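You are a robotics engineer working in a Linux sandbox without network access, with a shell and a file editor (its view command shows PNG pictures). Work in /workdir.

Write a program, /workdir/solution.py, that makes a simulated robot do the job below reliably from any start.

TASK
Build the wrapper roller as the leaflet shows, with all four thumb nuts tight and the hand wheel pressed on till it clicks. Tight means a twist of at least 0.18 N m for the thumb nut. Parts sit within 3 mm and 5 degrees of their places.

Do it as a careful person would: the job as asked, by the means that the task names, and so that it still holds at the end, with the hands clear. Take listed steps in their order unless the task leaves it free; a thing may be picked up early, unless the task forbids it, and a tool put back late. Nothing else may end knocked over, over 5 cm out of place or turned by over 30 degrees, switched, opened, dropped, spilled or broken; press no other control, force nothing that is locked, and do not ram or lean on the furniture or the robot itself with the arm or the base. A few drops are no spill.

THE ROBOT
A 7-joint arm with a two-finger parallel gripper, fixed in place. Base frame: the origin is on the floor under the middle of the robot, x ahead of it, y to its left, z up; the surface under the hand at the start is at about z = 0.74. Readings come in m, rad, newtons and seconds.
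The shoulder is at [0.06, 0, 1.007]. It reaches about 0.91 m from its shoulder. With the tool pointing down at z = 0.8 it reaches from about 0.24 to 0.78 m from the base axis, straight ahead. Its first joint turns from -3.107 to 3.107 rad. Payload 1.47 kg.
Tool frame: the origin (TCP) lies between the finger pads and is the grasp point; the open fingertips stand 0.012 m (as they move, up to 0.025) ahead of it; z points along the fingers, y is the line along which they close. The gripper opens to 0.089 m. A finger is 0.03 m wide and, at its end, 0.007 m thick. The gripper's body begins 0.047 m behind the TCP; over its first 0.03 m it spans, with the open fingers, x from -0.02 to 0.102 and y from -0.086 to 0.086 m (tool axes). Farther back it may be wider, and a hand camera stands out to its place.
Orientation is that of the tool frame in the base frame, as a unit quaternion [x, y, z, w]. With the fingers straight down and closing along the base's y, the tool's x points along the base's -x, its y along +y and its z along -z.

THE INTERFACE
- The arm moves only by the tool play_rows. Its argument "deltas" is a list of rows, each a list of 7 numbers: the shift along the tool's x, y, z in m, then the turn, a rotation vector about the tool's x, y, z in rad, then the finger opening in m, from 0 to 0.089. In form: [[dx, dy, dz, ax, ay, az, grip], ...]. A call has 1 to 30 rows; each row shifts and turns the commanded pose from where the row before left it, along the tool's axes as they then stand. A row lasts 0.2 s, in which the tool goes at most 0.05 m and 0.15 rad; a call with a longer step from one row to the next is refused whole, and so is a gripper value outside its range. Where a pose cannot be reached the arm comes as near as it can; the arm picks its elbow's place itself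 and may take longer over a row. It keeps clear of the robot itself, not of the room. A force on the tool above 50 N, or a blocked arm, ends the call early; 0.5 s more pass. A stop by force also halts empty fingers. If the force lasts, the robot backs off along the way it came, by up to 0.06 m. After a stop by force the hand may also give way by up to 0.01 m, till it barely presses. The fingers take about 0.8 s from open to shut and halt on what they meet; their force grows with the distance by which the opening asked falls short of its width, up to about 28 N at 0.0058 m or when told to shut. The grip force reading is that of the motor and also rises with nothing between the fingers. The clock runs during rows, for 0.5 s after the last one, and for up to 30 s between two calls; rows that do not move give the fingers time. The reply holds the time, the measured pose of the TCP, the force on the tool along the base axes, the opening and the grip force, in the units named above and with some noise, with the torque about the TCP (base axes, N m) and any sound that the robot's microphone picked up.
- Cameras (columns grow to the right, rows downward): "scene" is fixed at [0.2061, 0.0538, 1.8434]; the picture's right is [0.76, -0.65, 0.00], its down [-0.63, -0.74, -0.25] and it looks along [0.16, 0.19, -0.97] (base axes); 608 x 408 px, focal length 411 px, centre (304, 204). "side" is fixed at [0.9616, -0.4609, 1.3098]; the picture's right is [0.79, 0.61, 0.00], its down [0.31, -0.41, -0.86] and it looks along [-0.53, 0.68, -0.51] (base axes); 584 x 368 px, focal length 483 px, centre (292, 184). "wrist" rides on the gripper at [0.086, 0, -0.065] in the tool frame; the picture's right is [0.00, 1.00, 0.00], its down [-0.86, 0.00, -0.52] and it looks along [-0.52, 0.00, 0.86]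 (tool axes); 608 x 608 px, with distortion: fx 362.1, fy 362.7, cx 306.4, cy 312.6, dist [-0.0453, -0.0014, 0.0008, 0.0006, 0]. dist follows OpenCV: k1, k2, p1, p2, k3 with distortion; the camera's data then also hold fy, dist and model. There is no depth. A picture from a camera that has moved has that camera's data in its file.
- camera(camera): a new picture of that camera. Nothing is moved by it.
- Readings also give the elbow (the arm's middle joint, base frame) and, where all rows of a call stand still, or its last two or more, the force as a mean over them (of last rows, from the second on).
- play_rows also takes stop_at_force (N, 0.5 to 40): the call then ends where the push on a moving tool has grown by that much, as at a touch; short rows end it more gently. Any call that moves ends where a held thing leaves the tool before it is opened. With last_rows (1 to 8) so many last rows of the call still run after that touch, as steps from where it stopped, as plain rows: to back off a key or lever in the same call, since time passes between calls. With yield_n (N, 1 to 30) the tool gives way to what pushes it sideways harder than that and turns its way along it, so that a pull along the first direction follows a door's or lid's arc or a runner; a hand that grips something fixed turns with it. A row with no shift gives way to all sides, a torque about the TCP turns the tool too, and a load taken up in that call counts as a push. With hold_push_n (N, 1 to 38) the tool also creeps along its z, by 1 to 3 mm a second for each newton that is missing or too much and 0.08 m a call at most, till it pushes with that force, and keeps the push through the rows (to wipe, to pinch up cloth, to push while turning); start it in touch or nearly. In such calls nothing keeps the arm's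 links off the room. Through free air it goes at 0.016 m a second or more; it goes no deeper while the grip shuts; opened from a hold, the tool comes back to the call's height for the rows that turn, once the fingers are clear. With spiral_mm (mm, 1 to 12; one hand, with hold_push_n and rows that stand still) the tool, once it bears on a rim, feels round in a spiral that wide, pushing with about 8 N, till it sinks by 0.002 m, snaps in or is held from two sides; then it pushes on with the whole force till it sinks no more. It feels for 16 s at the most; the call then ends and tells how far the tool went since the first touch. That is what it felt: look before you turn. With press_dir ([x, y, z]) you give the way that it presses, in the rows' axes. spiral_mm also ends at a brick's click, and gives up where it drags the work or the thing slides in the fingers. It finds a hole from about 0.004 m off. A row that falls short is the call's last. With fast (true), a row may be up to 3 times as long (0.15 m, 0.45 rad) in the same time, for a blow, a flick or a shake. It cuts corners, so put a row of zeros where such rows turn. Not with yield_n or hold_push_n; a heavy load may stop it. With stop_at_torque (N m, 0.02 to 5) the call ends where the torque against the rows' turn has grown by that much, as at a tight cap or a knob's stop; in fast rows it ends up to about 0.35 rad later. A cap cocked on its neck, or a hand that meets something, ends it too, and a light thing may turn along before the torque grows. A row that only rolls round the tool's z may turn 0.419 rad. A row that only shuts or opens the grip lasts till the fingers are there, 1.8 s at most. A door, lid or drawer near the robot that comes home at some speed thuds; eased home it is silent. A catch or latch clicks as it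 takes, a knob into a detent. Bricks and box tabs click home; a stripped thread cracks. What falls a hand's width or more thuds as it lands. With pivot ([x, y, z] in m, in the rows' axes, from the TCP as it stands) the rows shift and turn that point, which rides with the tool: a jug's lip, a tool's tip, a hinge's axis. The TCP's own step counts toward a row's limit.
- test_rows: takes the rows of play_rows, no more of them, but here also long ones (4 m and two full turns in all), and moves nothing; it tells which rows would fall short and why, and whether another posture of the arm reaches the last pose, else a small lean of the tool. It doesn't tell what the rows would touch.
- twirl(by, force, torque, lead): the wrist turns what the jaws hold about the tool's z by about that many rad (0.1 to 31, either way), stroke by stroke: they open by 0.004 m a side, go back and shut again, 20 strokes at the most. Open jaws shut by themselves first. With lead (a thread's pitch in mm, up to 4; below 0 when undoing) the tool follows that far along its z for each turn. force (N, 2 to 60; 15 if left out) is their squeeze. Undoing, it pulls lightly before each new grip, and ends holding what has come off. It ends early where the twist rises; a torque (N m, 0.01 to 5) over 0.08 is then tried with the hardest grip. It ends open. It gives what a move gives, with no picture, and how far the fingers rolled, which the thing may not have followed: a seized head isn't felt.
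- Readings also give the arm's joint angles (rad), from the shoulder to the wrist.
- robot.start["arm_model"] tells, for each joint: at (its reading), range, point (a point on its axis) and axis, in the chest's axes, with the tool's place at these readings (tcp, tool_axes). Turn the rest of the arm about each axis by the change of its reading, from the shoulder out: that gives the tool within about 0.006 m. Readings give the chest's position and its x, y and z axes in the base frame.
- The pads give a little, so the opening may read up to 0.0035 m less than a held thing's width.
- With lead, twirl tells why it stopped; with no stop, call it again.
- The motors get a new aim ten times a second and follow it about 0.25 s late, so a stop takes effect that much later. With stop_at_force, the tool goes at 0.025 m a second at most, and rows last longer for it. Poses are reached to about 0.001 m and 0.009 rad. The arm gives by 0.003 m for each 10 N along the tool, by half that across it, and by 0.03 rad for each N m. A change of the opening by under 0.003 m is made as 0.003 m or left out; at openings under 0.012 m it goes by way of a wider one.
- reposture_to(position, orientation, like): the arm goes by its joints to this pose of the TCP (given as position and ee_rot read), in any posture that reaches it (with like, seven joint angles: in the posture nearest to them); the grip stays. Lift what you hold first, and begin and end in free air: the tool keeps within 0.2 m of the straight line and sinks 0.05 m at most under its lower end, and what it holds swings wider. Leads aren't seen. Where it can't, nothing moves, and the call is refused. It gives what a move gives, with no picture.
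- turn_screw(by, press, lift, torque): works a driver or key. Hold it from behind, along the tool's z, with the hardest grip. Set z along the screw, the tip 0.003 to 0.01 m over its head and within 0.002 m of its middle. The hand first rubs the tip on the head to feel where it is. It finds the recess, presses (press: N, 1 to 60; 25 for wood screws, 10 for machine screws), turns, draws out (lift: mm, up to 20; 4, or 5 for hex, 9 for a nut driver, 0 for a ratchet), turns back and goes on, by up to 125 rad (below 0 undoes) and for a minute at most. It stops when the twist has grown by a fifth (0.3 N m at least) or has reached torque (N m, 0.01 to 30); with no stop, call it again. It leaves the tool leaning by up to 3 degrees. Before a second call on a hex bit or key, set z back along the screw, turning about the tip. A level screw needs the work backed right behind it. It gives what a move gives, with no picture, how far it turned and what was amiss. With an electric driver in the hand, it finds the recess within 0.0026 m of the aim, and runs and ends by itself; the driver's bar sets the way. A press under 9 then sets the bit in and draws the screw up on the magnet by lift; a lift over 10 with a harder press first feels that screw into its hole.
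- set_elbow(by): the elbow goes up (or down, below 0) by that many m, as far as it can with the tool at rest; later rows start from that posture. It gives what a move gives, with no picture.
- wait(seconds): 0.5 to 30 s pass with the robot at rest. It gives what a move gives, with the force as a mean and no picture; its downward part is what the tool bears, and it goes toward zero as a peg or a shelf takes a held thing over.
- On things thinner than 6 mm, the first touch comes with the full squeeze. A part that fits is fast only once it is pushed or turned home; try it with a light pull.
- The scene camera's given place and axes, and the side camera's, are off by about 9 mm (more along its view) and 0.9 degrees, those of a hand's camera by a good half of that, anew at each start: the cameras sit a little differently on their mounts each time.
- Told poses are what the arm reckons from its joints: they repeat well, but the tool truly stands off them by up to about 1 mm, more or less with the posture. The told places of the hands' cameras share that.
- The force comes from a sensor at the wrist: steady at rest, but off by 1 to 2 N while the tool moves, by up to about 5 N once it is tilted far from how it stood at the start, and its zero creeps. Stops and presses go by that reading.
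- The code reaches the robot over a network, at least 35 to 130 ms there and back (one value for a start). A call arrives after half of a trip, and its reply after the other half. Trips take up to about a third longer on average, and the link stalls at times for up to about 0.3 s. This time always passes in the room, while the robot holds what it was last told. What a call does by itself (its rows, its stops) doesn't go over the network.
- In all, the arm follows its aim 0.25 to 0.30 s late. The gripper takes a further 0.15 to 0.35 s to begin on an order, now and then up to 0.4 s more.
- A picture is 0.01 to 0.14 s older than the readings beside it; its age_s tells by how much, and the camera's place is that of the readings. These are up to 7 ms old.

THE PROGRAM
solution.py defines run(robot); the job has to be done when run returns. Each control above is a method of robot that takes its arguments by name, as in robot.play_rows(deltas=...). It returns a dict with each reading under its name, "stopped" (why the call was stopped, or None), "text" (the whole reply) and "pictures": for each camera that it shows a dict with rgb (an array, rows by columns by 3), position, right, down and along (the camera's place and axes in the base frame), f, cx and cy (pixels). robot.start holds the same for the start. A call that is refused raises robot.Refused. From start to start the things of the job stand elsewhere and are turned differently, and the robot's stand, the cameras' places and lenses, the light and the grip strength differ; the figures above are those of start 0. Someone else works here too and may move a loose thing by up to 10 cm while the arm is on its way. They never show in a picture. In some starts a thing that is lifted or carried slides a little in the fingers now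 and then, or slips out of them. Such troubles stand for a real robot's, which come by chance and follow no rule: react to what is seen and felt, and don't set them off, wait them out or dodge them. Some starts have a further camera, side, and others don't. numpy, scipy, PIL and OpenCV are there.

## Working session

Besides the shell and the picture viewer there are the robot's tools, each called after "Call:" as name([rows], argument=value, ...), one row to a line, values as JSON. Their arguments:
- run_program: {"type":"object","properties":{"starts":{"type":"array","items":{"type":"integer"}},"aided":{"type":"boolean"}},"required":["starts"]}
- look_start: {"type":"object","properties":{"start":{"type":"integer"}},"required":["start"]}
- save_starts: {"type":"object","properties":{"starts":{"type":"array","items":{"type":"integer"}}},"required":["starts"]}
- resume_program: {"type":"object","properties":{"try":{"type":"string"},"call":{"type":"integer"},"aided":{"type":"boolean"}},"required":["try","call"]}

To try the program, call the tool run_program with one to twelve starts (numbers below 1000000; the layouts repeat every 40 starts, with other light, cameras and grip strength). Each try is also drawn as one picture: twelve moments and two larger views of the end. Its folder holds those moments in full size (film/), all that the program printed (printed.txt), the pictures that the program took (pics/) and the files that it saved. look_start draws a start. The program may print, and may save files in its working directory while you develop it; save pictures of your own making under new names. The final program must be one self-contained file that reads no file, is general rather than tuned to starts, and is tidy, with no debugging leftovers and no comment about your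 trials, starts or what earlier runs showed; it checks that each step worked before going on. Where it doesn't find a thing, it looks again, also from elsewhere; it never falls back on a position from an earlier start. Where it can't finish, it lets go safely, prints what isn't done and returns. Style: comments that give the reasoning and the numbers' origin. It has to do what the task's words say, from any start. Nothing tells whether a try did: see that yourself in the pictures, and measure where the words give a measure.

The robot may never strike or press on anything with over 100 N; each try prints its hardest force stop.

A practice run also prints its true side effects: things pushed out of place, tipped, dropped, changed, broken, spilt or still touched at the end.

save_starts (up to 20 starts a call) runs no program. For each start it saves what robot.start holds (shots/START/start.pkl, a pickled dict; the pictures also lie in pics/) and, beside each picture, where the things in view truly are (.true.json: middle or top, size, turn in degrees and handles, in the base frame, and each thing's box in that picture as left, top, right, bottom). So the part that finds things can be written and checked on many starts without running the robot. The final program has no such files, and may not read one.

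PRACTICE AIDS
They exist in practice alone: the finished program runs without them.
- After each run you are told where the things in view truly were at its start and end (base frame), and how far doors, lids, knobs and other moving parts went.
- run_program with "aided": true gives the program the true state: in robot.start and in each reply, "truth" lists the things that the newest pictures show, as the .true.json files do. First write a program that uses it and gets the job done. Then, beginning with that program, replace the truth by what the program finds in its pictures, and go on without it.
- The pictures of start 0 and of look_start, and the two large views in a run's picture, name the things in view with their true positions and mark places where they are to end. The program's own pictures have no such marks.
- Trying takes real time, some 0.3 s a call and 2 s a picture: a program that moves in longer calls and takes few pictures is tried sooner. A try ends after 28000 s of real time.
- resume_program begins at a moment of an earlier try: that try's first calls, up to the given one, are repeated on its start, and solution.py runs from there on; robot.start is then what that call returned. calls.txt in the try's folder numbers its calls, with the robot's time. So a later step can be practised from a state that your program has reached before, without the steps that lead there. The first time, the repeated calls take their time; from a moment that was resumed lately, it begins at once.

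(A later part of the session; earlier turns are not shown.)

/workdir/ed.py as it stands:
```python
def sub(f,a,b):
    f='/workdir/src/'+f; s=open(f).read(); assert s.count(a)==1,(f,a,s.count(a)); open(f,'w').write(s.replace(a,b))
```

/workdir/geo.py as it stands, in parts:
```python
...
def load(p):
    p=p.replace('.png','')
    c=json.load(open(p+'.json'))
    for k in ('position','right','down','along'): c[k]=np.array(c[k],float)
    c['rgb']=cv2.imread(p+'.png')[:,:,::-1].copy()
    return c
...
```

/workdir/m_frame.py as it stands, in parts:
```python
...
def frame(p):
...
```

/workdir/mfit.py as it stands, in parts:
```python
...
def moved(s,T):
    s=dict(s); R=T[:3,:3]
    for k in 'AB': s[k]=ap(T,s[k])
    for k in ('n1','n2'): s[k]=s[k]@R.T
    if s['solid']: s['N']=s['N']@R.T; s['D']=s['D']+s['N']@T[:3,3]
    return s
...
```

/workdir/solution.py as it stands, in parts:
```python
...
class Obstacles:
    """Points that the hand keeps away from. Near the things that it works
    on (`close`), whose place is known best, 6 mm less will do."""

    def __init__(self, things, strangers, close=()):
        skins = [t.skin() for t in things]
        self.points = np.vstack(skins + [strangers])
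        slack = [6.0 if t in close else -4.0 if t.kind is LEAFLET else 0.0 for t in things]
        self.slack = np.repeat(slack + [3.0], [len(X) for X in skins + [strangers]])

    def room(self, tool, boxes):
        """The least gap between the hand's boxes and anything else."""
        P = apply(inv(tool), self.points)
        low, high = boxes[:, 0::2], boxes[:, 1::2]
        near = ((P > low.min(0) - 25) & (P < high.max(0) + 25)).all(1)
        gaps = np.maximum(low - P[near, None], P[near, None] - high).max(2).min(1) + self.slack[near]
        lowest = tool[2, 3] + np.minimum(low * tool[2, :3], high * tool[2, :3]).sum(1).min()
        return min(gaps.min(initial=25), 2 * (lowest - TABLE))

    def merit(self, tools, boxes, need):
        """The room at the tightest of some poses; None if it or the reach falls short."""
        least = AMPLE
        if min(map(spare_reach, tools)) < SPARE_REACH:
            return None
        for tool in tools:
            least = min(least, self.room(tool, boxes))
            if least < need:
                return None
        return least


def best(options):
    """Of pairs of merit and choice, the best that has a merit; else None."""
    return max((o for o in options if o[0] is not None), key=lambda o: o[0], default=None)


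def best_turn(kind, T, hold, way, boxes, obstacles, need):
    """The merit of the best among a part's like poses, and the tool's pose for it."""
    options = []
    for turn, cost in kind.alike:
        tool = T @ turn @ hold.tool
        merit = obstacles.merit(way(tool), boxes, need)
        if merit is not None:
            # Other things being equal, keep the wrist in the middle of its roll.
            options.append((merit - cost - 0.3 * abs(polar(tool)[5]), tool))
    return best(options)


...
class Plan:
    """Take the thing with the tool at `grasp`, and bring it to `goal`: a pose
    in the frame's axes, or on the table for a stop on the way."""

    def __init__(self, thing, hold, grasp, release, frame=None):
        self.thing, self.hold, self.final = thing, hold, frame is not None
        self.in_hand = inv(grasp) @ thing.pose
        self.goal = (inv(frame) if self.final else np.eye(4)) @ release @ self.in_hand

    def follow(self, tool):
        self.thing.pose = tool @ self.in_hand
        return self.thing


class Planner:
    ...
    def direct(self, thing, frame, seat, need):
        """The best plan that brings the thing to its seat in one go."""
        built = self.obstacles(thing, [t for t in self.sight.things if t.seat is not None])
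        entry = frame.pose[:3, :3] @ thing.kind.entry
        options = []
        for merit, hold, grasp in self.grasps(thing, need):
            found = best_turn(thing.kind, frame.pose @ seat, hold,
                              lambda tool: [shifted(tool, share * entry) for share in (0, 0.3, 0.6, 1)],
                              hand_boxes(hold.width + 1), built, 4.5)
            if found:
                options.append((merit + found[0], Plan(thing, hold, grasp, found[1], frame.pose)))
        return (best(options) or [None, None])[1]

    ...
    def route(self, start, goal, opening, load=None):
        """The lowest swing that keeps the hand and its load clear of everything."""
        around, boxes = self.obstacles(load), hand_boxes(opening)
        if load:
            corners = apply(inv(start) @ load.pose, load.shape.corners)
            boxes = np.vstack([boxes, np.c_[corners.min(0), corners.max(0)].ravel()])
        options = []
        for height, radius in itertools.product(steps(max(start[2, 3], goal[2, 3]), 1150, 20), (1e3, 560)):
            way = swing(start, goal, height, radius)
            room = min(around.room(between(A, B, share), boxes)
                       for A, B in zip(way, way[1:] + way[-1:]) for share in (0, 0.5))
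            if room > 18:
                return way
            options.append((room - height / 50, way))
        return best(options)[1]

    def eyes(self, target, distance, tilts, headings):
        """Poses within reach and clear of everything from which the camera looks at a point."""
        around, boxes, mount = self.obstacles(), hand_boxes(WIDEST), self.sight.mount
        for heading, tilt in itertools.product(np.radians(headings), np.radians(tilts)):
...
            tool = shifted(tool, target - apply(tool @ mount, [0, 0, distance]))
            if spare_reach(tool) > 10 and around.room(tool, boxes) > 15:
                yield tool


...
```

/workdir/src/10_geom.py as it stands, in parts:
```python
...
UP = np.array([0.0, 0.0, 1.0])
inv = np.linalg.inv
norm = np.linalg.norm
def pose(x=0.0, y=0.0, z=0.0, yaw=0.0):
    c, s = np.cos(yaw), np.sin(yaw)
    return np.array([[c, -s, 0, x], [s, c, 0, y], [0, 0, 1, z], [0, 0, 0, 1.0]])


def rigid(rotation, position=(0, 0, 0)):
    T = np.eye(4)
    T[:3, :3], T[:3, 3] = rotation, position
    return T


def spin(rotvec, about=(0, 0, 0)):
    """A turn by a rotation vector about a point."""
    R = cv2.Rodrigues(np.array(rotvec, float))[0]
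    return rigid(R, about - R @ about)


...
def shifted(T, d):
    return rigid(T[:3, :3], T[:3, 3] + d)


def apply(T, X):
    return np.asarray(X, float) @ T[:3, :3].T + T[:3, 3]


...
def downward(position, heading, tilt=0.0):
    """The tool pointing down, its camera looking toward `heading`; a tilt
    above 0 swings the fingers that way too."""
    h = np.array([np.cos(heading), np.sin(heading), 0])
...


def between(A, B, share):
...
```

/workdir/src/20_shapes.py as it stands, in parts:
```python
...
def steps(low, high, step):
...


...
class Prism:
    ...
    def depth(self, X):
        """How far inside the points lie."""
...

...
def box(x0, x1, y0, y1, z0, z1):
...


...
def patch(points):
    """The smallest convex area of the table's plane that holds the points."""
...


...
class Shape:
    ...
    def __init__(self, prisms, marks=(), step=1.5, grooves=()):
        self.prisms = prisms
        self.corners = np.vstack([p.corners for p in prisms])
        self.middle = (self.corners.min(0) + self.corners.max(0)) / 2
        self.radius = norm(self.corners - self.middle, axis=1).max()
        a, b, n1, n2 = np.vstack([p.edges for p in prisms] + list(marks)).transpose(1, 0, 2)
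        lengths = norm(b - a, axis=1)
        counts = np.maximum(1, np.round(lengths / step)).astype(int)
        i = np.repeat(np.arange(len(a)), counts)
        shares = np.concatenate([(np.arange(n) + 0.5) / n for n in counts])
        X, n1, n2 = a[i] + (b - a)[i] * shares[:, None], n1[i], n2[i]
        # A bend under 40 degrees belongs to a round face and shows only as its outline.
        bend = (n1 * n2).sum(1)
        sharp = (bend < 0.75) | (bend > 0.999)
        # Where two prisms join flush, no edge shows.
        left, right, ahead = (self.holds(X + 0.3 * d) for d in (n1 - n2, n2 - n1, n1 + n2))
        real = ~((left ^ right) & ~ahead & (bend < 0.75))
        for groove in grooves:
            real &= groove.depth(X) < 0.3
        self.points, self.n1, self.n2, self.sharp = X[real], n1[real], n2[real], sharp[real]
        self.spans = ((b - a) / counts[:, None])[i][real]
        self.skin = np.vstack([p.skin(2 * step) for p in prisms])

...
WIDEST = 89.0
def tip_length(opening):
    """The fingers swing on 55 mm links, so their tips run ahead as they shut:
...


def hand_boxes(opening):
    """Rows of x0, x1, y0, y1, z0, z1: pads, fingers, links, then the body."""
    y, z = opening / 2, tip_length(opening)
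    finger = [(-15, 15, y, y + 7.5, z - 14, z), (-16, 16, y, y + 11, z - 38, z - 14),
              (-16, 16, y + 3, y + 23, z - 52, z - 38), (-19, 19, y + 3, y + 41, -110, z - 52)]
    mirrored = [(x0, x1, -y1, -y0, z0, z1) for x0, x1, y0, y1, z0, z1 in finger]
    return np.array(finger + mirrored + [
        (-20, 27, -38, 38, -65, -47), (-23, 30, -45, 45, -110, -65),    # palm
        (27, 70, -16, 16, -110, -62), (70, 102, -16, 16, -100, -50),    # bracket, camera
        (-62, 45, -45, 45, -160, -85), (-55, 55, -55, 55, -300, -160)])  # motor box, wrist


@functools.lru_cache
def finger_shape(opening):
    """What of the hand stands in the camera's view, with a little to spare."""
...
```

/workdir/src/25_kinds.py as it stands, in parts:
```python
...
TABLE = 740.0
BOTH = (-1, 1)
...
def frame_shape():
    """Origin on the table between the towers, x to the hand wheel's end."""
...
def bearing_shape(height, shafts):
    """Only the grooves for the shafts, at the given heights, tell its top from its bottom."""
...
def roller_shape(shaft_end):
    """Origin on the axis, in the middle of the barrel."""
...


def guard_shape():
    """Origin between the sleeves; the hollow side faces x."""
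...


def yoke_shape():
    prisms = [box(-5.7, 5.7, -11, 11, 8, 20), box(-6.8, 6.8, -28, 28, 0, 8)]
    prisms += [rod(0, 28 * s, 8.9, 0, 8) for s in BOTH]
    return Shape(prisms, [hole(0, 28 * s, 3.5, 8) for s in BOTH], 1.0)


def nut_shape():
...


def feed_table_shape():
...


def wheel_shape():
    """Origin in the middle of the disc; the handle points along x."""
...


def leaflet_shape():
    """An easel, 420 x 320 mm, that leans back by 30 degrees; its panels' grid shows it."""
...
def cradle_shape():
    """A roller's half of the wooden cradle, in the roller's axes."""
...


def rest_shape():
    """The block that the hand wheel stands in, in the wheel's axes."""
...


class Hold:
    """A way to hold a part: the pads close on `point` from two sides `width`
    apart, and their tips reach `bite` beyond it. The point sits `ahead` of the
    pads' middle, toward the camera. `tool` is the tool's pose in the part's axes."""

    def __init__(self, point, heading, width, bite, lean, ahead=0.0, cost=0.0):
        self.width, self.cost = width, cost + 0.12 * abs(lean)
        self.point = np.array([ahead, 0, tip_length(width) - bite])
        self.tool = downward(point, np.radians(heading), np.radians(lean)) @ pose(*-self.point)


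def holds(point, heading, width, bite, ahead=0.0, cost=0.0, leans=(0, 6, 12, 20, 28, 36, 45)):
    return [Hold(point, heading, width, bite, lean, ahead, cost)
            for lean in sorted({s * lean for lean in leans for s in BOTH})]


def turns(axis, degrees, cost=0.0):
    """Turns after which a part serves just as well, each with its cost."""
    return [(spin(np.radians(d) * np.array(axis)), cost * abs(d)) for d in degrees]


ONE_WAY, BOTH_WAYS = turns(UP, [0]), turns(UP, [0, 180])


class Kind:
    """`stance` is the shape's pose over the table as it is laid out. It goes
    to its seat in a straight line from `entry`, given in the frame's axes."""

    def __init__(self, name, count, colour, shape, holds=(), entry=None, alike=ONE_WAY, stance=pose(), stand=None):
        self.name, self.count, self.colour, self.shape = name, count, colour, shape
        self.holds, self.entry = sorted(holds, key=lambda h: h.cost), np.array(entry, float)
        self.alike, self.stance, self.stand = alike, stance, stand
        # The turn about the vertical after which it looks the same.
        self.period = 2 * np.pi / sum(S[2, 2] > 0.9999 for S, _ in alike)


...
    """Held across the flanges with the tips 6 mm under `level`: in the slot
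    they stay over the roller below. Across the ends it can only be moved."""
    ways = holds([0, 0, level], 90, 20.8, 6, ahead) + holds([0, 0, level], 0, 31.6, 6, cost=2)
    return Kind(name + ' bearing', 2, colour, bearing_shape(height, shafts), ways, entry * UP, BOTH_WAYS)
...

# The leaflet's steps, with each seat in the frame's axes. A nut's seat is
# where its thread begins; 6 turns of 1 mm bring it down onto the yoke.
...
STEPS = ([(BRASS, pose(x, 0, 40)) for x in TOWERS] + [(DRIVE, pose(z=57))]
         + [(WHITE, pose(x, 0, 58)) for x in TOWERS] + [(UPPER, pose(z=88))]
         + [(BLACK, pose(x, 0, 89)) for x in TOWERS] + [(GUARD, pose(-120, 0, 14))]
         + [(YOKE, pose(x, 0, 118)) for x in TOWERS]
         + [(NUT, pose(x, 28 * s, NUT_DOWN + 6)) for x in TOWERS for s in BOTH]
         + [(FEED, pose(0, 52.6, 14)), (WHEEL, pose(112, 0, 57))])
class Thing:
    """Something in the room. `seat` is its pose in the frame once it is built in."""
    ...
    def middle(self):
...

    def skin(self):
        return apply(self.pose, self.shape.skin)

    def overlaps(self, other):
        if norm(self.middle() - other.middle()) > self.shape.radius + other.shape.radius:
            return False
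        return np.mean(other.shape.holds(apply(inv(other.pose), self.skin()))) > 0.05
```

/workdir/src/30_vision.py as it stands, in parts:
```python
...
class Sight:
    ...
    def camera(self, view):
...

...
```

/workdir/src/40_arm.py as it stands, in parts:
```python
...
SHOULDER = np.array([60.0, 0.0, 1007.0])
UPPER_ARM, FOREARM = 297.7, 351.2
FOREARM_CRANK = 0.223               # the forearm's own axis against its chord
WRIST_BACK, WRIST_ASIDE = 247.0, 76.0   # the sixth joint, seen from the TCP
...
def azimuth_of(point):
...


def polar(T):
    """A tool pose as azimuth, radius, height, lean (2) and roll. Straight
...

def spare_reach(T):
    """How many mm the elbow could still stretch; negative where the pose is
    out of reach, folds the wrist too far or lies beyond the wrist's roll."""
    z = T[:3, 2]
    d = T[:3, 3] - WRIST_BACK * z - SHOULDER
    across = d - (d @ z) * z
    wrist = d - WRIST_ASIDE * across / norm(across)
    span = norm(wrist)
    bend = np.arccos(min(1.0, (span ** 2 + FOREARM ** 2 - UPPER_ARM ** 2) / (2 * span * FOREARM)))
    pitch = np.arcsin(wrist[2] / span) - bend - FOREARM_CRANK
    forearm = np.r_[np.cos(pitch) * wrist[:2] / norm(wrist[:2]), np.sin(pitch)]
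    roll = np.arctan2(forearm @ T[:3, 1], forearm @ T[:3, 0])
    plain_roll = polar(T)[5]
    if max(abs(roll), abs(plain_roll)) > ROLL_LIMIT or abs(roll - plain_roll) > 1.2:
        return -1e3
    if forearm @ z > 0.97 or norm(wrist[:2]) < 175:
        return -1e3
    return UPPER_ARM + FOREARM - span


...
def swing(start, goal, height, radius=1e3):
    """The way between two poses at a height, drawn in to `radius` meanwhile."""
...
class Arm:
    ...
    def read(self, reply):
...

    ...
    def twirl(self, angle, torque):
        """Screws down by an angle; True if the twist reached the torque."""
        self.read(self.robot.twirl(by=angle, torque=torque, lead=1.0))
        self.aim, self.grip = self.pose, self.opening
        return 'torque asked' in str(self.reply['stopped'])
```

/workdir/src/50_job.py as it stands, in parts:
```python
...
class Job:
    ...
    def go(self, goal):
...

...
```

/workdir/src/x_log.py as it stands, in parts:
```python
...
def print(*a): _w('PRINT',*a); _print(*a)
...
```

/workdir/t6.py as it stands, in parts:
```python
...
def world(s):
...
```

View /workdir/v/a.png

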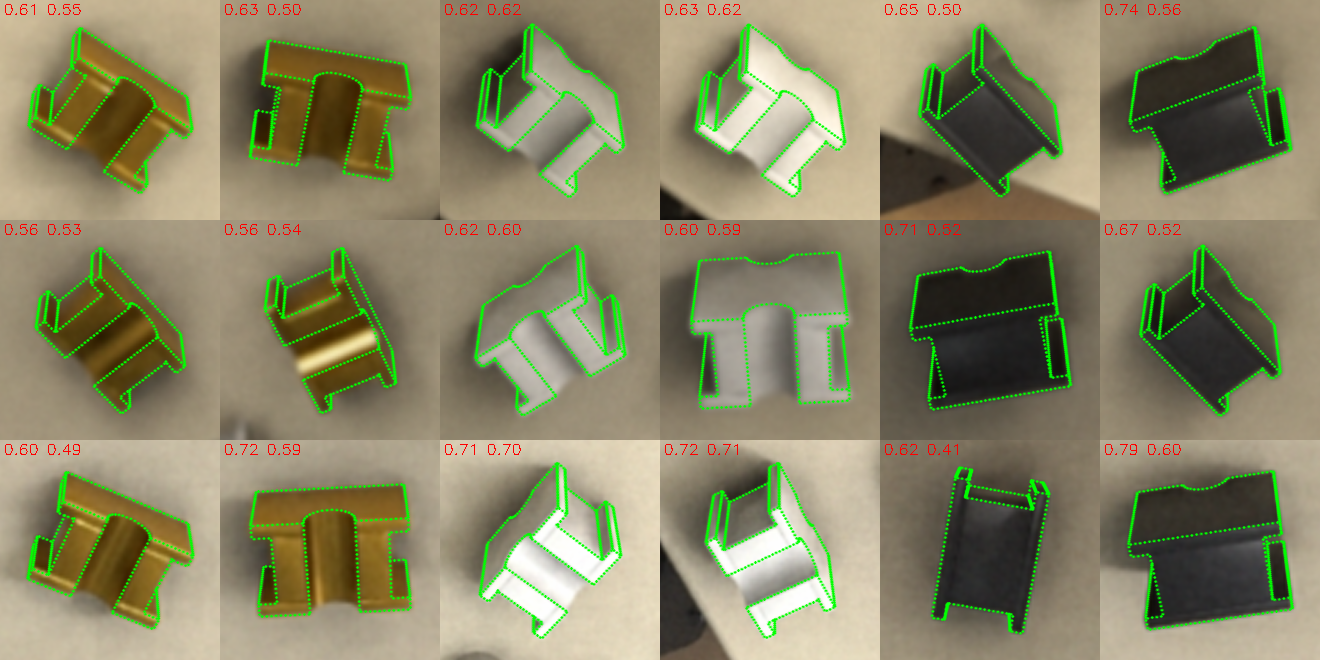

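```bash
cd /workdir; python3 - <<'EOF'
from ed import *
s=open('src/25_kinds.py').read()
a=s.index('class Hold:'); b=s.index('# The leaflet\'s steps')
s=s[:a]+'''class Hold:
    """A way to hold a part: `tool` is the tool's pose in the part's axes,
    `point` the place in the tool's axes where the pads close on it."""

    def __init__(self, tool, point, width, cost):
        self.tool, self.point, self.width, self.cost = tool, point, width, cost


def holds(point, heading, width, bite, ahead=0.0, cost=0.0, leans=(0, 6, 12, 20, 28, 36, 45)):
    """The pads close on `point` from two sides `width` apart, and their tips reach
    `bite` beyond it. The point sits `ahead` of their middle, toward the camera."""
    grip = np.array([ahead, 0, tip_length(width) - bite])
    return [Hold(downward(point, np.radians(heading), np.radians(lean)) @ pose(*-grip), grip, width,
                 cost + 0.12 * abs(lean)) for lean in sorted({s * lean for lean in leans for s in BOTH})]


def pinches(shape, up):
    """Holds for a part that lies anyhow, worked out from its shape: the pads close
    along one of its axes that lies about level, deep and near its centre of mass."""
    found, offsets = [], np.linspace(-1, 1, 11) * min(shape.radius / 2, 25)
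    for across in np.vstack([np.eye(3), -np.eye(3)]):
        if abs(across @ up) > 0.45:
            continue
        x = np.cross(up, across) / norm(np.cross(up, across))
        for lean in np.radians(steps(-60, 60, 7.5)):
            axes = rigid(np.c_[x, across, np.cross(x, across)], shape.centre) @ spin([0, lean, 0])
            skin = apply(inv(axes), shape.skin)
            for aside, tips in itertools.product(offsets, offsets):
                P = skin - [aside, 0, tips]
                P = P[(abs(P[:, 0]) < 16) & (P[:, 2] < 0.5)]
                sides = [P[:, 1].min(initial=99), P[:, 1].max(initial=-99)]
                width = sides[1] - sides[0]
                # The pads are 30 mm wide and about 22 mm long.
                touches = [P[(abs(P[:, 1] - y) < 0.8) & (P[:, 2] > -22)] for y in sides]
                bite = min(np.minimum(15 - abs(Q[:, 0]), -Q[:, 2]).max(initial=0) for Q in touches)
                if bite > 4 and 5 < width < 70 and P[:, 2].min() > -60:
                    one, other = (Q.mean(0) for Q in touches)
                    origin = np.array([0, np.mean(sides), -tip_length(width)])
                    lever = norm((one + [aside, 0, tips])[::2])
                    cost = 12 - min(bite, 10) + 0.15 * lever + norm((one - other)[::2]) + 0.06 * abs(np.degrees(lean))
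                    found.append(Hold(axes @ pose(aside, 0, tips) @ pose(*origin), (one + other) / 2 - origin, width, cost))
    return sorted(found, key=lambda h: h.cost)


def turns(axis, degrees, cost=0.0):
    """Turns after which a part serves just as well, each with its cost."""
    return [(spin(np.radians(d) * np.array(axis)), cost * abs(d)) for d in degrees]


ONE_WAY, BOTH_WAYS = turns(UP, [0]), turns(UP, [0, 180])


def lying(shape, up):
    """The shape's pose on a level top, with its own direction `up` upward."""
    axis = np.cross(up, UP) + [0, 1e-9, 0]
    T = spin(axis / norm(axis) * np.arccos(up[2] / norm(up)))
    return shifted(T, -apply(T, shape.corners)[:, 2].min() * UP)


class Kind:
    """`stance` is the shape's pose over the table as it is laid out; `stances` are
    those in which it can lie on the bare table, the handiest first. It goes to its
    seat in a straight line from `entry`, given in the frame's axes."""

    def __init__(self, name, count, colour, shape, holds=(), entry=None, alike=ONE_WAY, ups=(UP,), stand=None, height=0):
        self.name, self.count, self.colour, self.shape = name, count, colour, shape
        self.holds, self.entry = sorted(holds, key=lambda h: h.cost), np.array(entry, float)
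        self.alike, self.stand, self.stance = alike, stand, pose(z=height)
        self.stances = [lying(shape, up) for up in ups]
        # The turn about the vertical after which it looks the same.
        self.period = 2 * np.pi / sum(S[2, 2] > 0.9999 for S, _ in alike)


def bearing(name, colour, height, shafts, level, ahead, entry):
    """Held across the flanges with the tips 6 mm under `level`: in the slot
    they stay over the roller below. Across the ends it can only be moved."""
    ways = holds([0, 0, level], 90, 20.8, 6, ahead) + holds([0, 0, level], 0, 31.6, 6, cost=2)
    return Kind(name + ' bearing', 2, colour, bearing_shape(height, shafts), ways, entry * UP, BOTH_WAYS,
                [UP, (1, 0, 0), (0, 1, 0), -UP])


def roller(name, colour, shaft_end, entry):
    ways = holds([0, 0, 0], 0, 29.6, 9, leans=(0, 6, 12)) + holds([0, 0, 0], 180, 29.6, 9, leans=(0, 6, 12))
    return Kind(name + ' roller', 1, colour, roller_shape(shaft_end), ways, entry * UP,
                turns([1, 0, 0], range(-24, 25, 4), 0.15), stand=cradle_shape(), height=21)


FRAME = Kind('frame', 1, 'red', frame_shape())
LEAFLET = Kind('leaflet', 1, 'red', leaflet_shape())
# Each entry starts 6 mm clear of the posts, studs, pins or gears that the part meets.
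# The brass bearing sits so deep that the palm, which is off centre, must pass between the studs.
BRASS = bearing('brass', 'yellow', 18, [17], 16, 4, 84)
WHITE = bearing('white', 'white', 31, [-1, 30], 23, 0, 66)
BLACK = bearing('black', 'black', 28, [-1], 23, 0, 35)
DRIVE = roller('drive', 'blue', 120, 71)
UPPER = roller('upper', 'yellow', 98, 40)
GUARD = Kind('gear guard', 1, 'teal', guard_shape(),
             [h for heading in (0, 180) for h in holds([10, 0, 87], heading, 46, 10)]
             + [h for heading in (90, 270) for h in holds([14.8, 0, 87], heading, 11, 10, cost=4)], 95 * UP,
             ups=[UP, (-1, 0, 0), (1, 0, -0.25), (0, 1, 0), (0, -1, 0), -UP])
YOKE = Kind('yoke', 2, 'grey', yoke_shape(), holds([0, 0, 17], 90, 14, 7) + holds([0, 0, 16], 0, 22, 6, cost=2),
            26 * UP, BOTH_WAYS, [UP, (1, 0, -0.1), -UP, (0, 0.45, -1)])
NUT = Kind('thumb nut', 4, 'black', nut_shape(), holds([0, 0, 13], 0, 26, 6), 12 * UP,
           turns(UP, range(0, 360, 15)), [UP, (1, 0, 0), (1, 0, 1), -UP])
FEED = Kind('feed table', 1, 'grey', feed_table_shape(),
            holds([0, 0, 56.5], 0, 52, 5.5) + holds([30, 0, 56.5], 0, 52, 5.5, cost=3)
            + holds([64.6, 0, 72], 90, 2.7, 6, cost=6) + holds([64.6, 0, 72], 270, 2.7, 6, cost=6),
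            26 * UP, BOTH_WAYS, [UP, (0, 1, 0.18), (1, 0, 0.16), -UP])
WHEEL = Kind('hand wheel', 1, 'black', wheel_shape(),
             [h for heading in (0, 180) for x in (4, 8) for h in holds([x, 0, 0], heading, 55.6, 8, cost=x / 4)],
             [26, 0, 0], turns([1, 0, 0], range(-180, 180, 10), 0.3), [(1, 0, 0), UP, (-1, 0.7, 0)], rest_shape(), 32.3)
PARTS = [DRIVE, UPPER, FEED, GUARD, WHEEL, YOKE, BRASS, WHITE, BLACK, NUT]

'''+s[b:]
s=s.replace('''    def skin(self):
        return apply(self.pose, self.shape.skin)
''','''    def skin(self):
        return apply(self.pose, self.shape.skin)

    def upright(self):
        return self.pose[2, 2] > 0.97
''').replace("box(-5.7, 5.7, -11, 11, 8, 20)","box(-6.5, 6.5, -11, 11, 8, 19.6)")
open('src/25_kinds.py','w').write(s)
sub('20_shapes.py','''for p in prisms])

    def holds''','''for p in prisms])
        self.centre = self.skin.mean(0)     # near enough to its centre of mass

    def holds''')
sub('20_shapes.py',"def hand_boxes(opening):","@functools.lru_cache\ndef hand_boxes(opening):")
sub('20_shapes.py','''@functools.lru_cache
def finger_shape''','''def floor_gap(tool, boxes):
    """The height of the boxes' lowest corner over z = 0."""
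    return tool[2, 3] + np.minimum(boxes[:, 0::2] * tool[2, :3], boxes[:, 1::2] * tool[2, :3]).sum(1).min()


@functools.lru_cache
def finger_shape''')
s=open('src/40_arm.py').read()
a=s.index('def spare_reach'); b=s.index('    roll = np.arctan2(forearm')
s=s[:a]+'''def posture(T):
    """The sixth joint's place, seen from the shoulder, and the forearm's direction, with the elbow up."""
    z = T[:3, 2]
    d = T[:3, 3] - WRIST_BACK * z - SHOULDER
    across = d - (d @ z) * z
    wrist = d - WRIST_ASIDE * across / norm(across)
    span = norm(wrist)
    bend = np.arccos(min(1.0, (span ** 2 + FOREARM ** 2 - UPPER_ARM ** 2) / (2 * span * FOREARM)))
    pitch = np.arcsin(wrist[2] / span) - bend - FOREARM_CRANK
    return wrist, np.r_[np.cos(pitch) * wrist[:2] / norm(wrist[:2]), np.sin(pitch)]


def arm_boxes(T):
    """Cubes round the wrist and the forearm, in the tool's axes."""
    wrist, forearm = posture(T)
    middles = apply(inv(T), SHOULDER + wrist - np.outer([0, 90, 180], forearm))
    return np.repeat(middles, 2, 1) + [-48, 48] * 3


def spare_reach(T):
    """How many mm the elbow could still stretch; negative where the pose is
    out of reach, folds the wrist too far or lies beyond the wrist's roll."""
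    wrist, forearm = posture(T)
'''+s[b:]
s=s.replace("if forearm @ z > 0.97","if forearm @ T[:3, 2] > 0.97").replace("FOREARM - span\n","FOREARM - norm(wrist)\n")
s=s.replace('''        self.read(self.robot.twirl(by=angle, torque=torque, lead=1.0))
        self.aim, self.grip = self.pose, self.opening
        return 'torque asked' in str(self.reply['stopped'])''','''        self.read(self.robot.twirl(by=angle, torque=torque))
        self.aim, self.grip = self.pose, self.opening
        return 'torque asked' in str(self.reply['stopped'])''')
open('src/40_arm.py','w').write(s)
EOF
cat > src/45_plan.py <<'EOF'


# --------------------------------------------------------------------------
# Planning: which hold, which way, which view
# --------------------------------------------------------------------------

AMPLE = 12.0            # more room than this brings nothing
SPARE_REACH = 6.0       # nearer to full stretch the arm gets sluggish
GAPE = 12.0             # the fingers open this much wider than what they take
LEAST_DIP = 0.46        # the tool points at least 27 degrees under the level
NO_POINTS = np.zeros((0, 3))


class Obstacles:
    """Points that the hand keeps away from. Near the things that it works
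    on (`close`), whose place is known best, 6 mm less will do."""

    def __init__(self, things, strangers, close=()):
        skins = [t.skin() for t in things] + [strangers]
        slack = [6.0 if t in close else -4.0 if t.kind is LEAFLET else 0.0 for t in things] + [3.0]
        order = np.argsort(np.vstack(skins)[:, 2])
        self.points, self.slack = np.vstack(skins)[order], np.repeat(slack, [len(X) for X in skins])[order]

    def room(self, tool, boxes):
        """The least gap between the hand's boxes and anything else."""
        if tool[2, 2] > -0.9:
            boxes = np.vstack([boxes, arm_boxes(tool)])
        lowest = floor_gap(tool, boxes)
        first = np.searchsorted(self.points[:, 2], lowest - 25)
        P, slack, room = apply(inv(tool), self.points[first:]), self.slack[first:], min(25, 3 * (lowest - TABLE))
        low, high = boxes[:, 0::2], boxes[:, 1::2]
        near = ((P > low.min(0) - 25) & (P < high.max(0) + 25)).all(1)
        gaps = np.maximum(low - P[near, None], P[near, None] - high).max(2).min(1) + slack[near]
        return gaps.min(initial=room)

    def merit(self, tools, boxes, need):
        """The room at the tightest of some poses; None if it or the reach falls short."""
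        least = AMPLE
        if tools[0][2, 2] > -LEAST_DIP or any(spare_reach(tool) < SPARE_REACH for tool in tools):
            return None
        for tool in tools:
            least = min(least, self.room(tool, boxes))
            if least < need:
                return None
        return least


def best(options):
    """Of pairs of merit and choice, the best that has a merit; else None."""
    return max((o for o in options if o and o[0] is not None), key=lambda o: o[0], default=None)


def best_turn(kind, T, hold, way, gape, obstacles, need):
    """The merit of the best among a part's like poses, and the tool's pose for it."""
    found, tools = None, [(cost, T @ turn @ hold.tool) for turn, cost in kind.alike]
    # Other things being equal, keep the wrist in the middle of its roll.
    tools = [(cost + 0.3 * abs(polar(tool)[5]), tool) for cost, tool in tools if tool[2, 2] < -LEAST_DIP]
    for cost, tool in sorted(tools, key=lambda o: o[0]):
        if found and found[0] >= AMPLE - cost:
            break
        merit = obstacles.merit(way(tool), hand_boxes(hold.width + gape), need)
        found = best([found, merit and (merit - cost, tool)])
    return found


def pick_way(tool):
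    return [tool, shifted(tool, 25 * UP), tool @ pose(z=-35), tool @ pose(z=-70)]


def clear_of_table(T, ways):
    """Of the holds of a part at a pose over z = 0, the best for each direction of the tool."""
    found = {}
    for hold in ways:
        tool = T @ hold.tool
        if tool[2, 2] < -LEAST_DIP and floor_gap(tool, hand_boxes(hold.width)) > 2:
            found.setdefault((hold.tool[:3, :3].round(2) + 0.0).tobytes() + bytes([int(hold.width)]), hold)
    return list(found.values())


def holds_of(thing):
    if thing.upright():
        return thing.kind.holds
    T = shifted(thing.pose, -TABLE * UP)
    return [h for h in pinches(thing.shape, T[2, :3]) if floor_gap(T @ h.tool, hand_boxes(h.width)) > 2]


def turnings(thing, ways):
    """Ways to bring a part nearer to its handiest stance, best first: the hold, the
    pose in which it is let go and the stance that it then takes. The hand leans one
    way to take it and the other way to put it; the last 14 degrees it may fall."""
    shape, up, home = thing.shape, thing.pose[2, :3], thing.kind.stances[0][2, :3]
    options = []
    for stance in thing.kind.stances:
        goal = stance[2, :3]
        if goal @ home > up @ home - 0.2:
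            rest, short, shorter = (lying(shape, goal + share * up) for share in (0, 0.25, 0.4))
            falls_home = goal @ up < 0.5 and apply(shorter, shape.centre)[2] > apply(short, shape.centre)[2]
            for extra, T in enumerate([rest, short][:1 + falls_home]):
                options += [(hold.cost + extra + 8 * (T @ hold.tool)[2, 2] - 30 * goal @ home, hold, T, stance)
                            for hold in clear_of_table(T, ways)]
    return [o[1:] for o in sorted(options, key=lambda o: o[0])]


def onward_holds(kind, stance):
    """Some holds with which the work would go on from a stance."""
    thing, home = Thing(kind, pose(z=TABLE) @ stance), kind.stances[0][2, :3]
    if stance is kind.stances[0]:
        return clear_of_table(stance, holds_of(thing))[:1]
    return [hold for hold, _, goal in turnings(thing, holds_of(thing)) if (goal - stance)[2, :3] @ home > 0.2][:4]


def seats_in_reach(F):
    """Whether an upright tool gets to every seat of a frame at this pose, with 12 mm to spare."""
    return all(any(spare_reach(shifted(F @ seat @ turn @ hold.tool, 15 * UP)) > 12
                   for hold in kind.holds[:2] if hold.tool[2, 2] < -0.999 for turn, cost in kind.alike if not cost)
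               for kind, seat in STEPS)


class Plan:
    """Take the thing with the tool at `grasp`, and bring it to `goal`: a pose
    in the frame's axes, or on the table for a stop on the way."""

    def __init__(self, thing, hold, grasp, release, frame=None):
        self.thing, self.hold, self.final = thing, hold, frame is not None
        self.in_hand = inv(grasp) @ thing.pose
        self.goal = (inv(frame) if self.final else np.eye(4)) @ release @ self.in_hand

    def follow(self, tool):
        self.thing.pose = tool @ self.in_hand
        return self.thing


class Planner:
    def __init__(self, sight):
        self.sight = sight
        self.strangers = NO_POINTS
        self.patch = None           # where the parts were laid out: surely table

    def obstacles(self, but=None, close=()):
        return Obstacles([t for t in self.sight.things if t is not but], self.strangers, close)

    def built(self, thing):
        return self.obstacles(thing, [t for t in self.sight.things if t.seat is not None])

    def direct(self, thing, frame, seat, need):
        """The best plan that brings the thing to its seat in one go."""
        kind, chosen = thing.kind, None
        if not thing.upright() and thing.pose[2, :3] @ kind.stances[0][2, :3] < 0.97:
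            return None
        around, built = self.obstacles(close=[thing, thing.stand]), self.built(thing)
        entry = frame.pose[:3, :3] @ kind.entry
        ways = holds_of(thing)
        for hold in ways if thing.upright() else clear_of_table(kind.stances[0], ways):
            if chosen and chosen[0] >= 2 * AMPLE - hold.cost:
                break
            put = best_turn(kind, frame.pose @ seat, hold, lambda T: [shifted(T, k * entry) for k in (0, 0.3, 0.6, 1)],
                            1, built, 4.5)
            take = put and best_turn(kind, thing.pose, hold, pick_way, GAPE, around, need)
            if take:
                chosen = best([chosen, (take[0] + put[0] - hold.cost, Plan(thing, hold, take[1], put[1], frame.pose))])
        return chosen and chosen[1]

    def spots(self, thing, avoid):
        """Free places on the table within easy reach, the near and roomy ones first."""
        X = np.stack(np.meshgrid(steps(-300, 800, 15), steps(-700, 700, 15), [TABLE]), -1).reshape(-1, 3)
        radius = norm(X[:, :2] - SHOULDER[:2], axis=1)
        X = X[(self.patch.depth(X) > thing.shape.radius) & (radius > 360) & (radius < 660)]
        points = np.vstack([self.obstacles(thing).points, avoid])
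        gaps = cKDTree(points[:, :2]).query(X[:, :2])[0] - thing.shape.radius
        order = np.argsort(norm(X - thing.middle(), axis=1) / 30 - gaps.clip(None, 60))
        return X[order[gaps[order] > 0]][:80:5]

    def put_down(self, thing, hold, grasp, rest, stance, onward, spots):
        """A plan that lets the thing go at one of the spots, turned so that it can be taken again."""
        around, boxes = self.obstacles(thing), hand_boxes(hold.width + GAPE)
        for spot in spots:
            places = [pose(*spot, yaw) @ pose(*-apply(rest, thing.shape.middle)[:2]) for yaw in steps(0, 6, 0.3)]
            found = None
            for place in sorted(places, key=lambda P: abs(polar(P @ rest @ hold.tool)[5])):
                release = place @ rest @ hold.tool
                if around.merit(pick_way(release), boxes, 5):
                    again = best(best_turn(thing.kind, place @ stance, h, pick_way, GAPE, around, 5) for h in onward)
                    found = best([found, (again and again[0] if onward else 0, release)])
                if found and found[0] > AMPLE - 1:
                    break
            if found:
                return Plan(thing, hold, grasp, found[1])
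        return None

    def relay(self, thing, need, avoid=NO_POINTS):
        """A plan that sets the thing down where and how it is easier to take."""
        around, spots, onward = self.obstacles(close=[thing, thing.stand]), self.spots(thing, avoid), {}
        for hold, rest, stance in turnings(thing, holds_of(thing)):
            take = best_turn(thing.kind, thing.pose, hold, pick_way, GAPE, around, need)
            if take:
                if id(stance) not in onward:
                    onward[id(stance)] = onward_holds(thing.kind, stance)
                plan = self.put_down(thing, hold, take[1], rest, stance, onward[id(stance)], spots)
                if plan:
                    return plan
        return None

    def put_away(self, held):
        """A plan that gets a part out of the hand, however it sits there."""
        thing, spots = held.thing, self.spots(held.thing, NO_POINTS)
        hold = Hold(inv(held.in_hand), held.hold.point, held.hold.width, 0)
        plans = (self.put_down(thing, hold, thing.pose @ hold.tool, rest, stance, onward, spots)
                 for _, rest, stance in turnings(thing, [hold]) + [(hold, lying(thing.shape, thing.pose[2, :3]), None)]
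                 for onward in ([] if stance is None else onward_holds(thing.kind, stance), []))
        return next(filter(None, plans), None)

    def route(self, start, goal, opening, load=None):
        """The lowest swing that keeps the hand and its load clear of everything."""
        around, boxes = self.obstacles(load), hand_boxes(round(opening))
        if load:
            corners = apply(inv(start) @ load.pose, load.shape.corners)
            boxes = np.vstack([boxes, np.c_[corners.min(0), corners.max(0)].ravel()])
        lowest, options = max(start[2, 3], goal[2, 3]), []
        for height, radius in itertools.product(steps(lowest, max(lowest, 1150), 20), (1e3, 560)):
            way = swing(start, goal, height, radius)
            room = min(around.room(between(A, B, share), boxes)
                       for A, B in zip(way, way[1:] + way[-1:]) for share in (0, 0.5))
            if room > 18:
                return way
            options.append((room - height / 50, way))
        return best(options)[1]

    def eyes(self, target, distance, tilts, headings):
        """Poses within reach and clear of everything from which the camera looks at a point."""
        around, boxes, mount = self.obstacles(), hand_boxes(WIDEST), self.sight.mount
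        for heading, tilt in itertools.product(np.radians(headings), np.radians(tilts)):
            tool = downward([0, 0, 0], azimuth_of(target) + heading, tilt)
            tool = shifted(tool, target - apply(tool @ mount, [0, 0, distance]))
            if spare_reach(tool) > 10 and around.room(tool, boxes) > 15:
                yield tool
EOF
cat > t8.py <<'EOF'
from t6 import *
cv2.setNumThreads(1)
rng=np.random.default_rng(int(sys.argv[1]))
def lean(T): return np.degrees(np.arccos(-T[2,2].clip(-1,1)))
for name in sys.argv[2:]:
  k=[k for k in PARTS if name in k.name][0]
  for st in k.stances[(k is not WHEEL):]:
    s=int(rng.integers(0,9)); S,P=world(s); f=S.things[0]; t0=time.time()
    for kk,seat in STEPS:
        c=[t for t in S.things if t.kind is kk and t.seat is None]
        if kk is k: break
        if c: c[0].seat=seat; c[0].pose=f.pose@seat
    t=c[0]; t.stand=None; sp=P.spots(t,NO_POINTS); t.pose=pose(*sp[rng.integers(len(sp))],rng.uniform(0,6.28))@pose(*-apply(st,t.shape.middle)[:2])@st; tag=''
    for hop in range(5):
        p=P.direct(t,f,seat,5) or P.relay(t,5) or P.direct(t,f,seat,1.5) or P.relay(t,1.5)
        if not p: tag+=' NONE'; break
        g=t.pose@inv(p.in_hand); r=(f.pose if p.final else np.eye(4))@p.goal@inv(p.in_hand)
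        tag+=' %s w%.0f c%.1f %.0f>%.0f up%s;'%('D' if p.final else 'R',p.hold.width,p.hold.cost,lean(g),lean(r),np.round(p.goal[2,:3],1).tolist())
        if p.final: break
        u=p.goal[2,:3]; cand=[x@S_ for x in k.stances for S_,_ in k.alike]; x=max(cand,key=lambda x:x[2,:3]@u); R=Rotation.align_vectors([UP],[p.goal[:3,:3]@x[2,:3]])[0].as_matrix()
        T=rigid(R@p.goal[:3,:3],p.goal[:3,3]); t.pose=shifted(T,UP*(TABLE-apply(T,t.shape.corners)[:,2].min()))
    print(k.name,np.round(st[2,:3],1).tolist(),'s%d %.0fs'%(s,time.time()-t0),tag,flush=True)
EOF
export OMP_NUM_THREADS=1 OPENBLAS_NUM_THREADS=1; (timeout 500 python3 t8.py 1 brass white black nut > v/o1.txt 2>&1 &  timeout 500 python3 t8.py 2 yoke guard feed wheel > v/o2.txt 2>&1; wait); cat v/o1.txt v/o2.txt
```

```text
brass bearing [1.0, 0.0, 0.0] s4 3s  R w32 c4.7 23>53 up[0.2, 0.0, 1.0]; D w21 c0.0 0>0 up[0.0, 0.0, 1.0];
brass bearing [-0.0, 1.0, 0.0] s0 8s  R w21 c2.0 0>0 up[-0.0, 1.0, 0.0]; R w21 c6.2 60>16 up[-0.0, 0.2, 1.0]; D w21 c0.0 0>0 up[0.0, -0.0, 1.0];
brass bearing [-0.0, 0.0, -1.0] s2 8s  R w21 c5.0 38>38 up[0.0, -1.0, -0.2]; R w21 c5.5 45>31 up[-0.0, -0.2, 1.0]; D w21 c0.0 0>0 up[0.0, 0.0, 1.0];
white bearing [1.0, 0.0, 0.0] s2 3s  R w32 c6.0 45>31 up[0.2, 0.0, 1.0]; D w21 c0.0 0>0 up[-0.0, -0.0, 1.0];
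white bearing [-0.0, 1.0, 0.0] s5 10s  R w21 c2.1 0>0 up[-0.0, 1.0, 0.0]; R w21 c6.3 60>30 up[0.0, 0.0, 1.0]; D w21 c0.0 0>0 up[0.0, -0.0, 1.0];
white bearing [-0.0, 0.0, -1.0] s7 8s  R w21 c5.3 45>31 up[0.0, -1.0, -0.2]; R w21 c5.3 45>31 up[-0.0, -0.2, 1.0]; D w21 c0.0 0>0 up[-0.0, -0.0, 1.0];
black bearing [1.0, 0.0, 0.0] s7 2s  R w32 c6.4 52>23 up[0.2, 0.0, 1.0]; D w21 c0.0 0>0 up[-0.0, -0.0, 1.0];
black bearing [-0.0, 1.0, 0.0] s1 3s  R w21 c6.1 60>16 up[-0.0, 0.2, 1.0]; D w21 c0.0 0>0 up[0.0, -0.0, 1.0];
black bearing [-0.0, 0.0, -1.0] s8 8s  R w32 c5.1 38>38 up[1.0, -0.0, -0.2]; R w32 c6.0 45>31 up[0.2, -0.0, 1.0]; D w21 c0.0 0>0 up[0.0, 0.0, 1.0];
thumb nut [1.0, 0.0, 0.0] s8 2s  R w26 c3.7 15>61 up[0.2, -0.0, 1.0]; D w26 c0.0 0>0 up[-0.0, -0.0, 1.0];
thumb nut [0.7, 0.0, 0.7] s0 1s  R w26 c2.9 8>38 up[0.0, -0.0, 1.0]; D w26 c0.0 0>0 up[-0.0, 0.0, 1.0];
thumb nut [-0.0, 0.0, -1.0] s4 6s  R w26 c10.6 45>31 up[0.3, 0.9, -0.2]; R w26 c11.1 52>24 up[0.1, 0.2, 1.0]; D w26 c0.0 0>0 up[-0.0, 0.0, 1.0];
yoke [1.0, 0.0, -0.1] s7 5s  R w20 c2.4 6>6 up[1.0, 0.0, -0.1]; R w22 c10.3 60>21 up[0.2, -0.0, 1.0]; D w14 c0.0 0>0 up[-0.0, -0.0, 1.0];
yoke [-0.0, 0.0, -1.0] s3 13s  R w14 c2.0 0>24 up[-0.0, 0.4, -0.9]; R w14 c2.2 0>0 up[-0.0, 0.4, -0.9]; R w14 c2.2 0>0 up[-0.0, 0.4, -0.9]; R w14 c2.2 0>0 up[-0.0, 0.4, -0.9]; R w14 c2.2 0>0 up[-0.0, 0.4, -0.9];
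yoke [-0.0, 0.4, -0.9] s3 13s  R w14 c2.2 0>0 up[-0.0, 0.4, -0.9]; R w14 c2.2 0>0 up[-0.0, 0.4, -0.9]; R w14 c2.2 0>0 up[-0.0, 0.4, -0.9]; R w14 c2.2 0>0 up[-0.0, 0.4, -0.9]; R w14 c2.2 0>0 up[-0.0, 0.4, -0.9];
gear guard [-1.0, 0.0, 0.0] s8 2s  R w46 c8.6 60>30 up[-0.0, -0.0, 1.0]; D w46 c0.0 0>0 up[-0.0, -0.0, 1.0];
gear guard [1.0, 0.0, -0.2] s5 5s  R w46 c2.5 0>0 up[1.0, -0.0, -0.2]; R w46 c6.2 60>30 up[0.2, 0.0, 1.0]; D w46 c0.0 0>0 up[0.0, -0.0, 1.0];
gear guard [-0.0, 1.0, 0.0] s2 2s  R w11 c4.8 45>31 up[-0.0, 0.2, 1.0]; D w46 c0.0 0>0 up[-0.0, -0.0, 1.0];
gear guard [-0.0, -1.0, 0.0] s6 2s  R w11 c4.8 45>31 up[-0.0, -0.2, 1.0]; D w46 c0.0 0>0 up[0.0, -0.0, 1.0];
gear guard [-0.0, 0.0, -1.0] s8 5s  R w46 c3.7 23>53 up[-1.0, -0.0, -0.2]; R w46 c8.6 60>30 up[-0.0, 0.0, 1.0]; D w46 c0.0 0>0 up[-0.0, -0.0, 1.0];
feed table [-0.0, 1.0, 0.2] s8 15s  R w58 c3.0 10>10 up[-0.0, 1.0, 0.2]; R w58 c3.0 10>10 up[-0.0, 1.0, 0.2]; R w58 c3.0 10>10 up[-0.0, 1.0, 0.2]; R w58 c3.0 10>10 up[-0.0, 1.0, 0.2]; R w58 c3.0 10>10 up[-0.0, 1.0, 0.2];
feed table [1.0, 0.0, 0.2] s3 5s  R w51 c6.7 8>60 up[0.2, 0.0, 1.0]; D w52 c1.4 12>12 up[-0.0, -0.0, 1.0];
feed table [-0.0, 0.0, -1.0] s2 8s  R w31 c9.5 37>47 up[1.0, -0.0, -0.1]; R w51 c7.9 53>28 up[0.0, 0.0, 1.0]; D w52 c1.4 12>12 up[0.0, -0.0, 1.0];
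hand wheel [1.0, 0.0, 0.0] s6 5s  D w56 c5.5 52>37 up[0.0, -0.3, 0.9];
hand wheel [0.0, 0.0, 1.0] s8 2s  D w56 c2.4 12>12 up[0.0, 0.0, 1.0];
hand wheel [-0.8, 0.6, 0.0] s2 8s  R w56 c2.1 0>0 up[-0.8, 0.6, -0.0]; R w56 c2.1 0>0 up[-0.8, 0.6, -0.0]; R w56 c2.1 0>0 up[-0.8, 0.6, -0.0]; R w56 c2.1 0>0 up[-0.8, 0.6, -0.0]; R w56 c2.1 0>0 up[-0.8, 0.6, -0.0];
```

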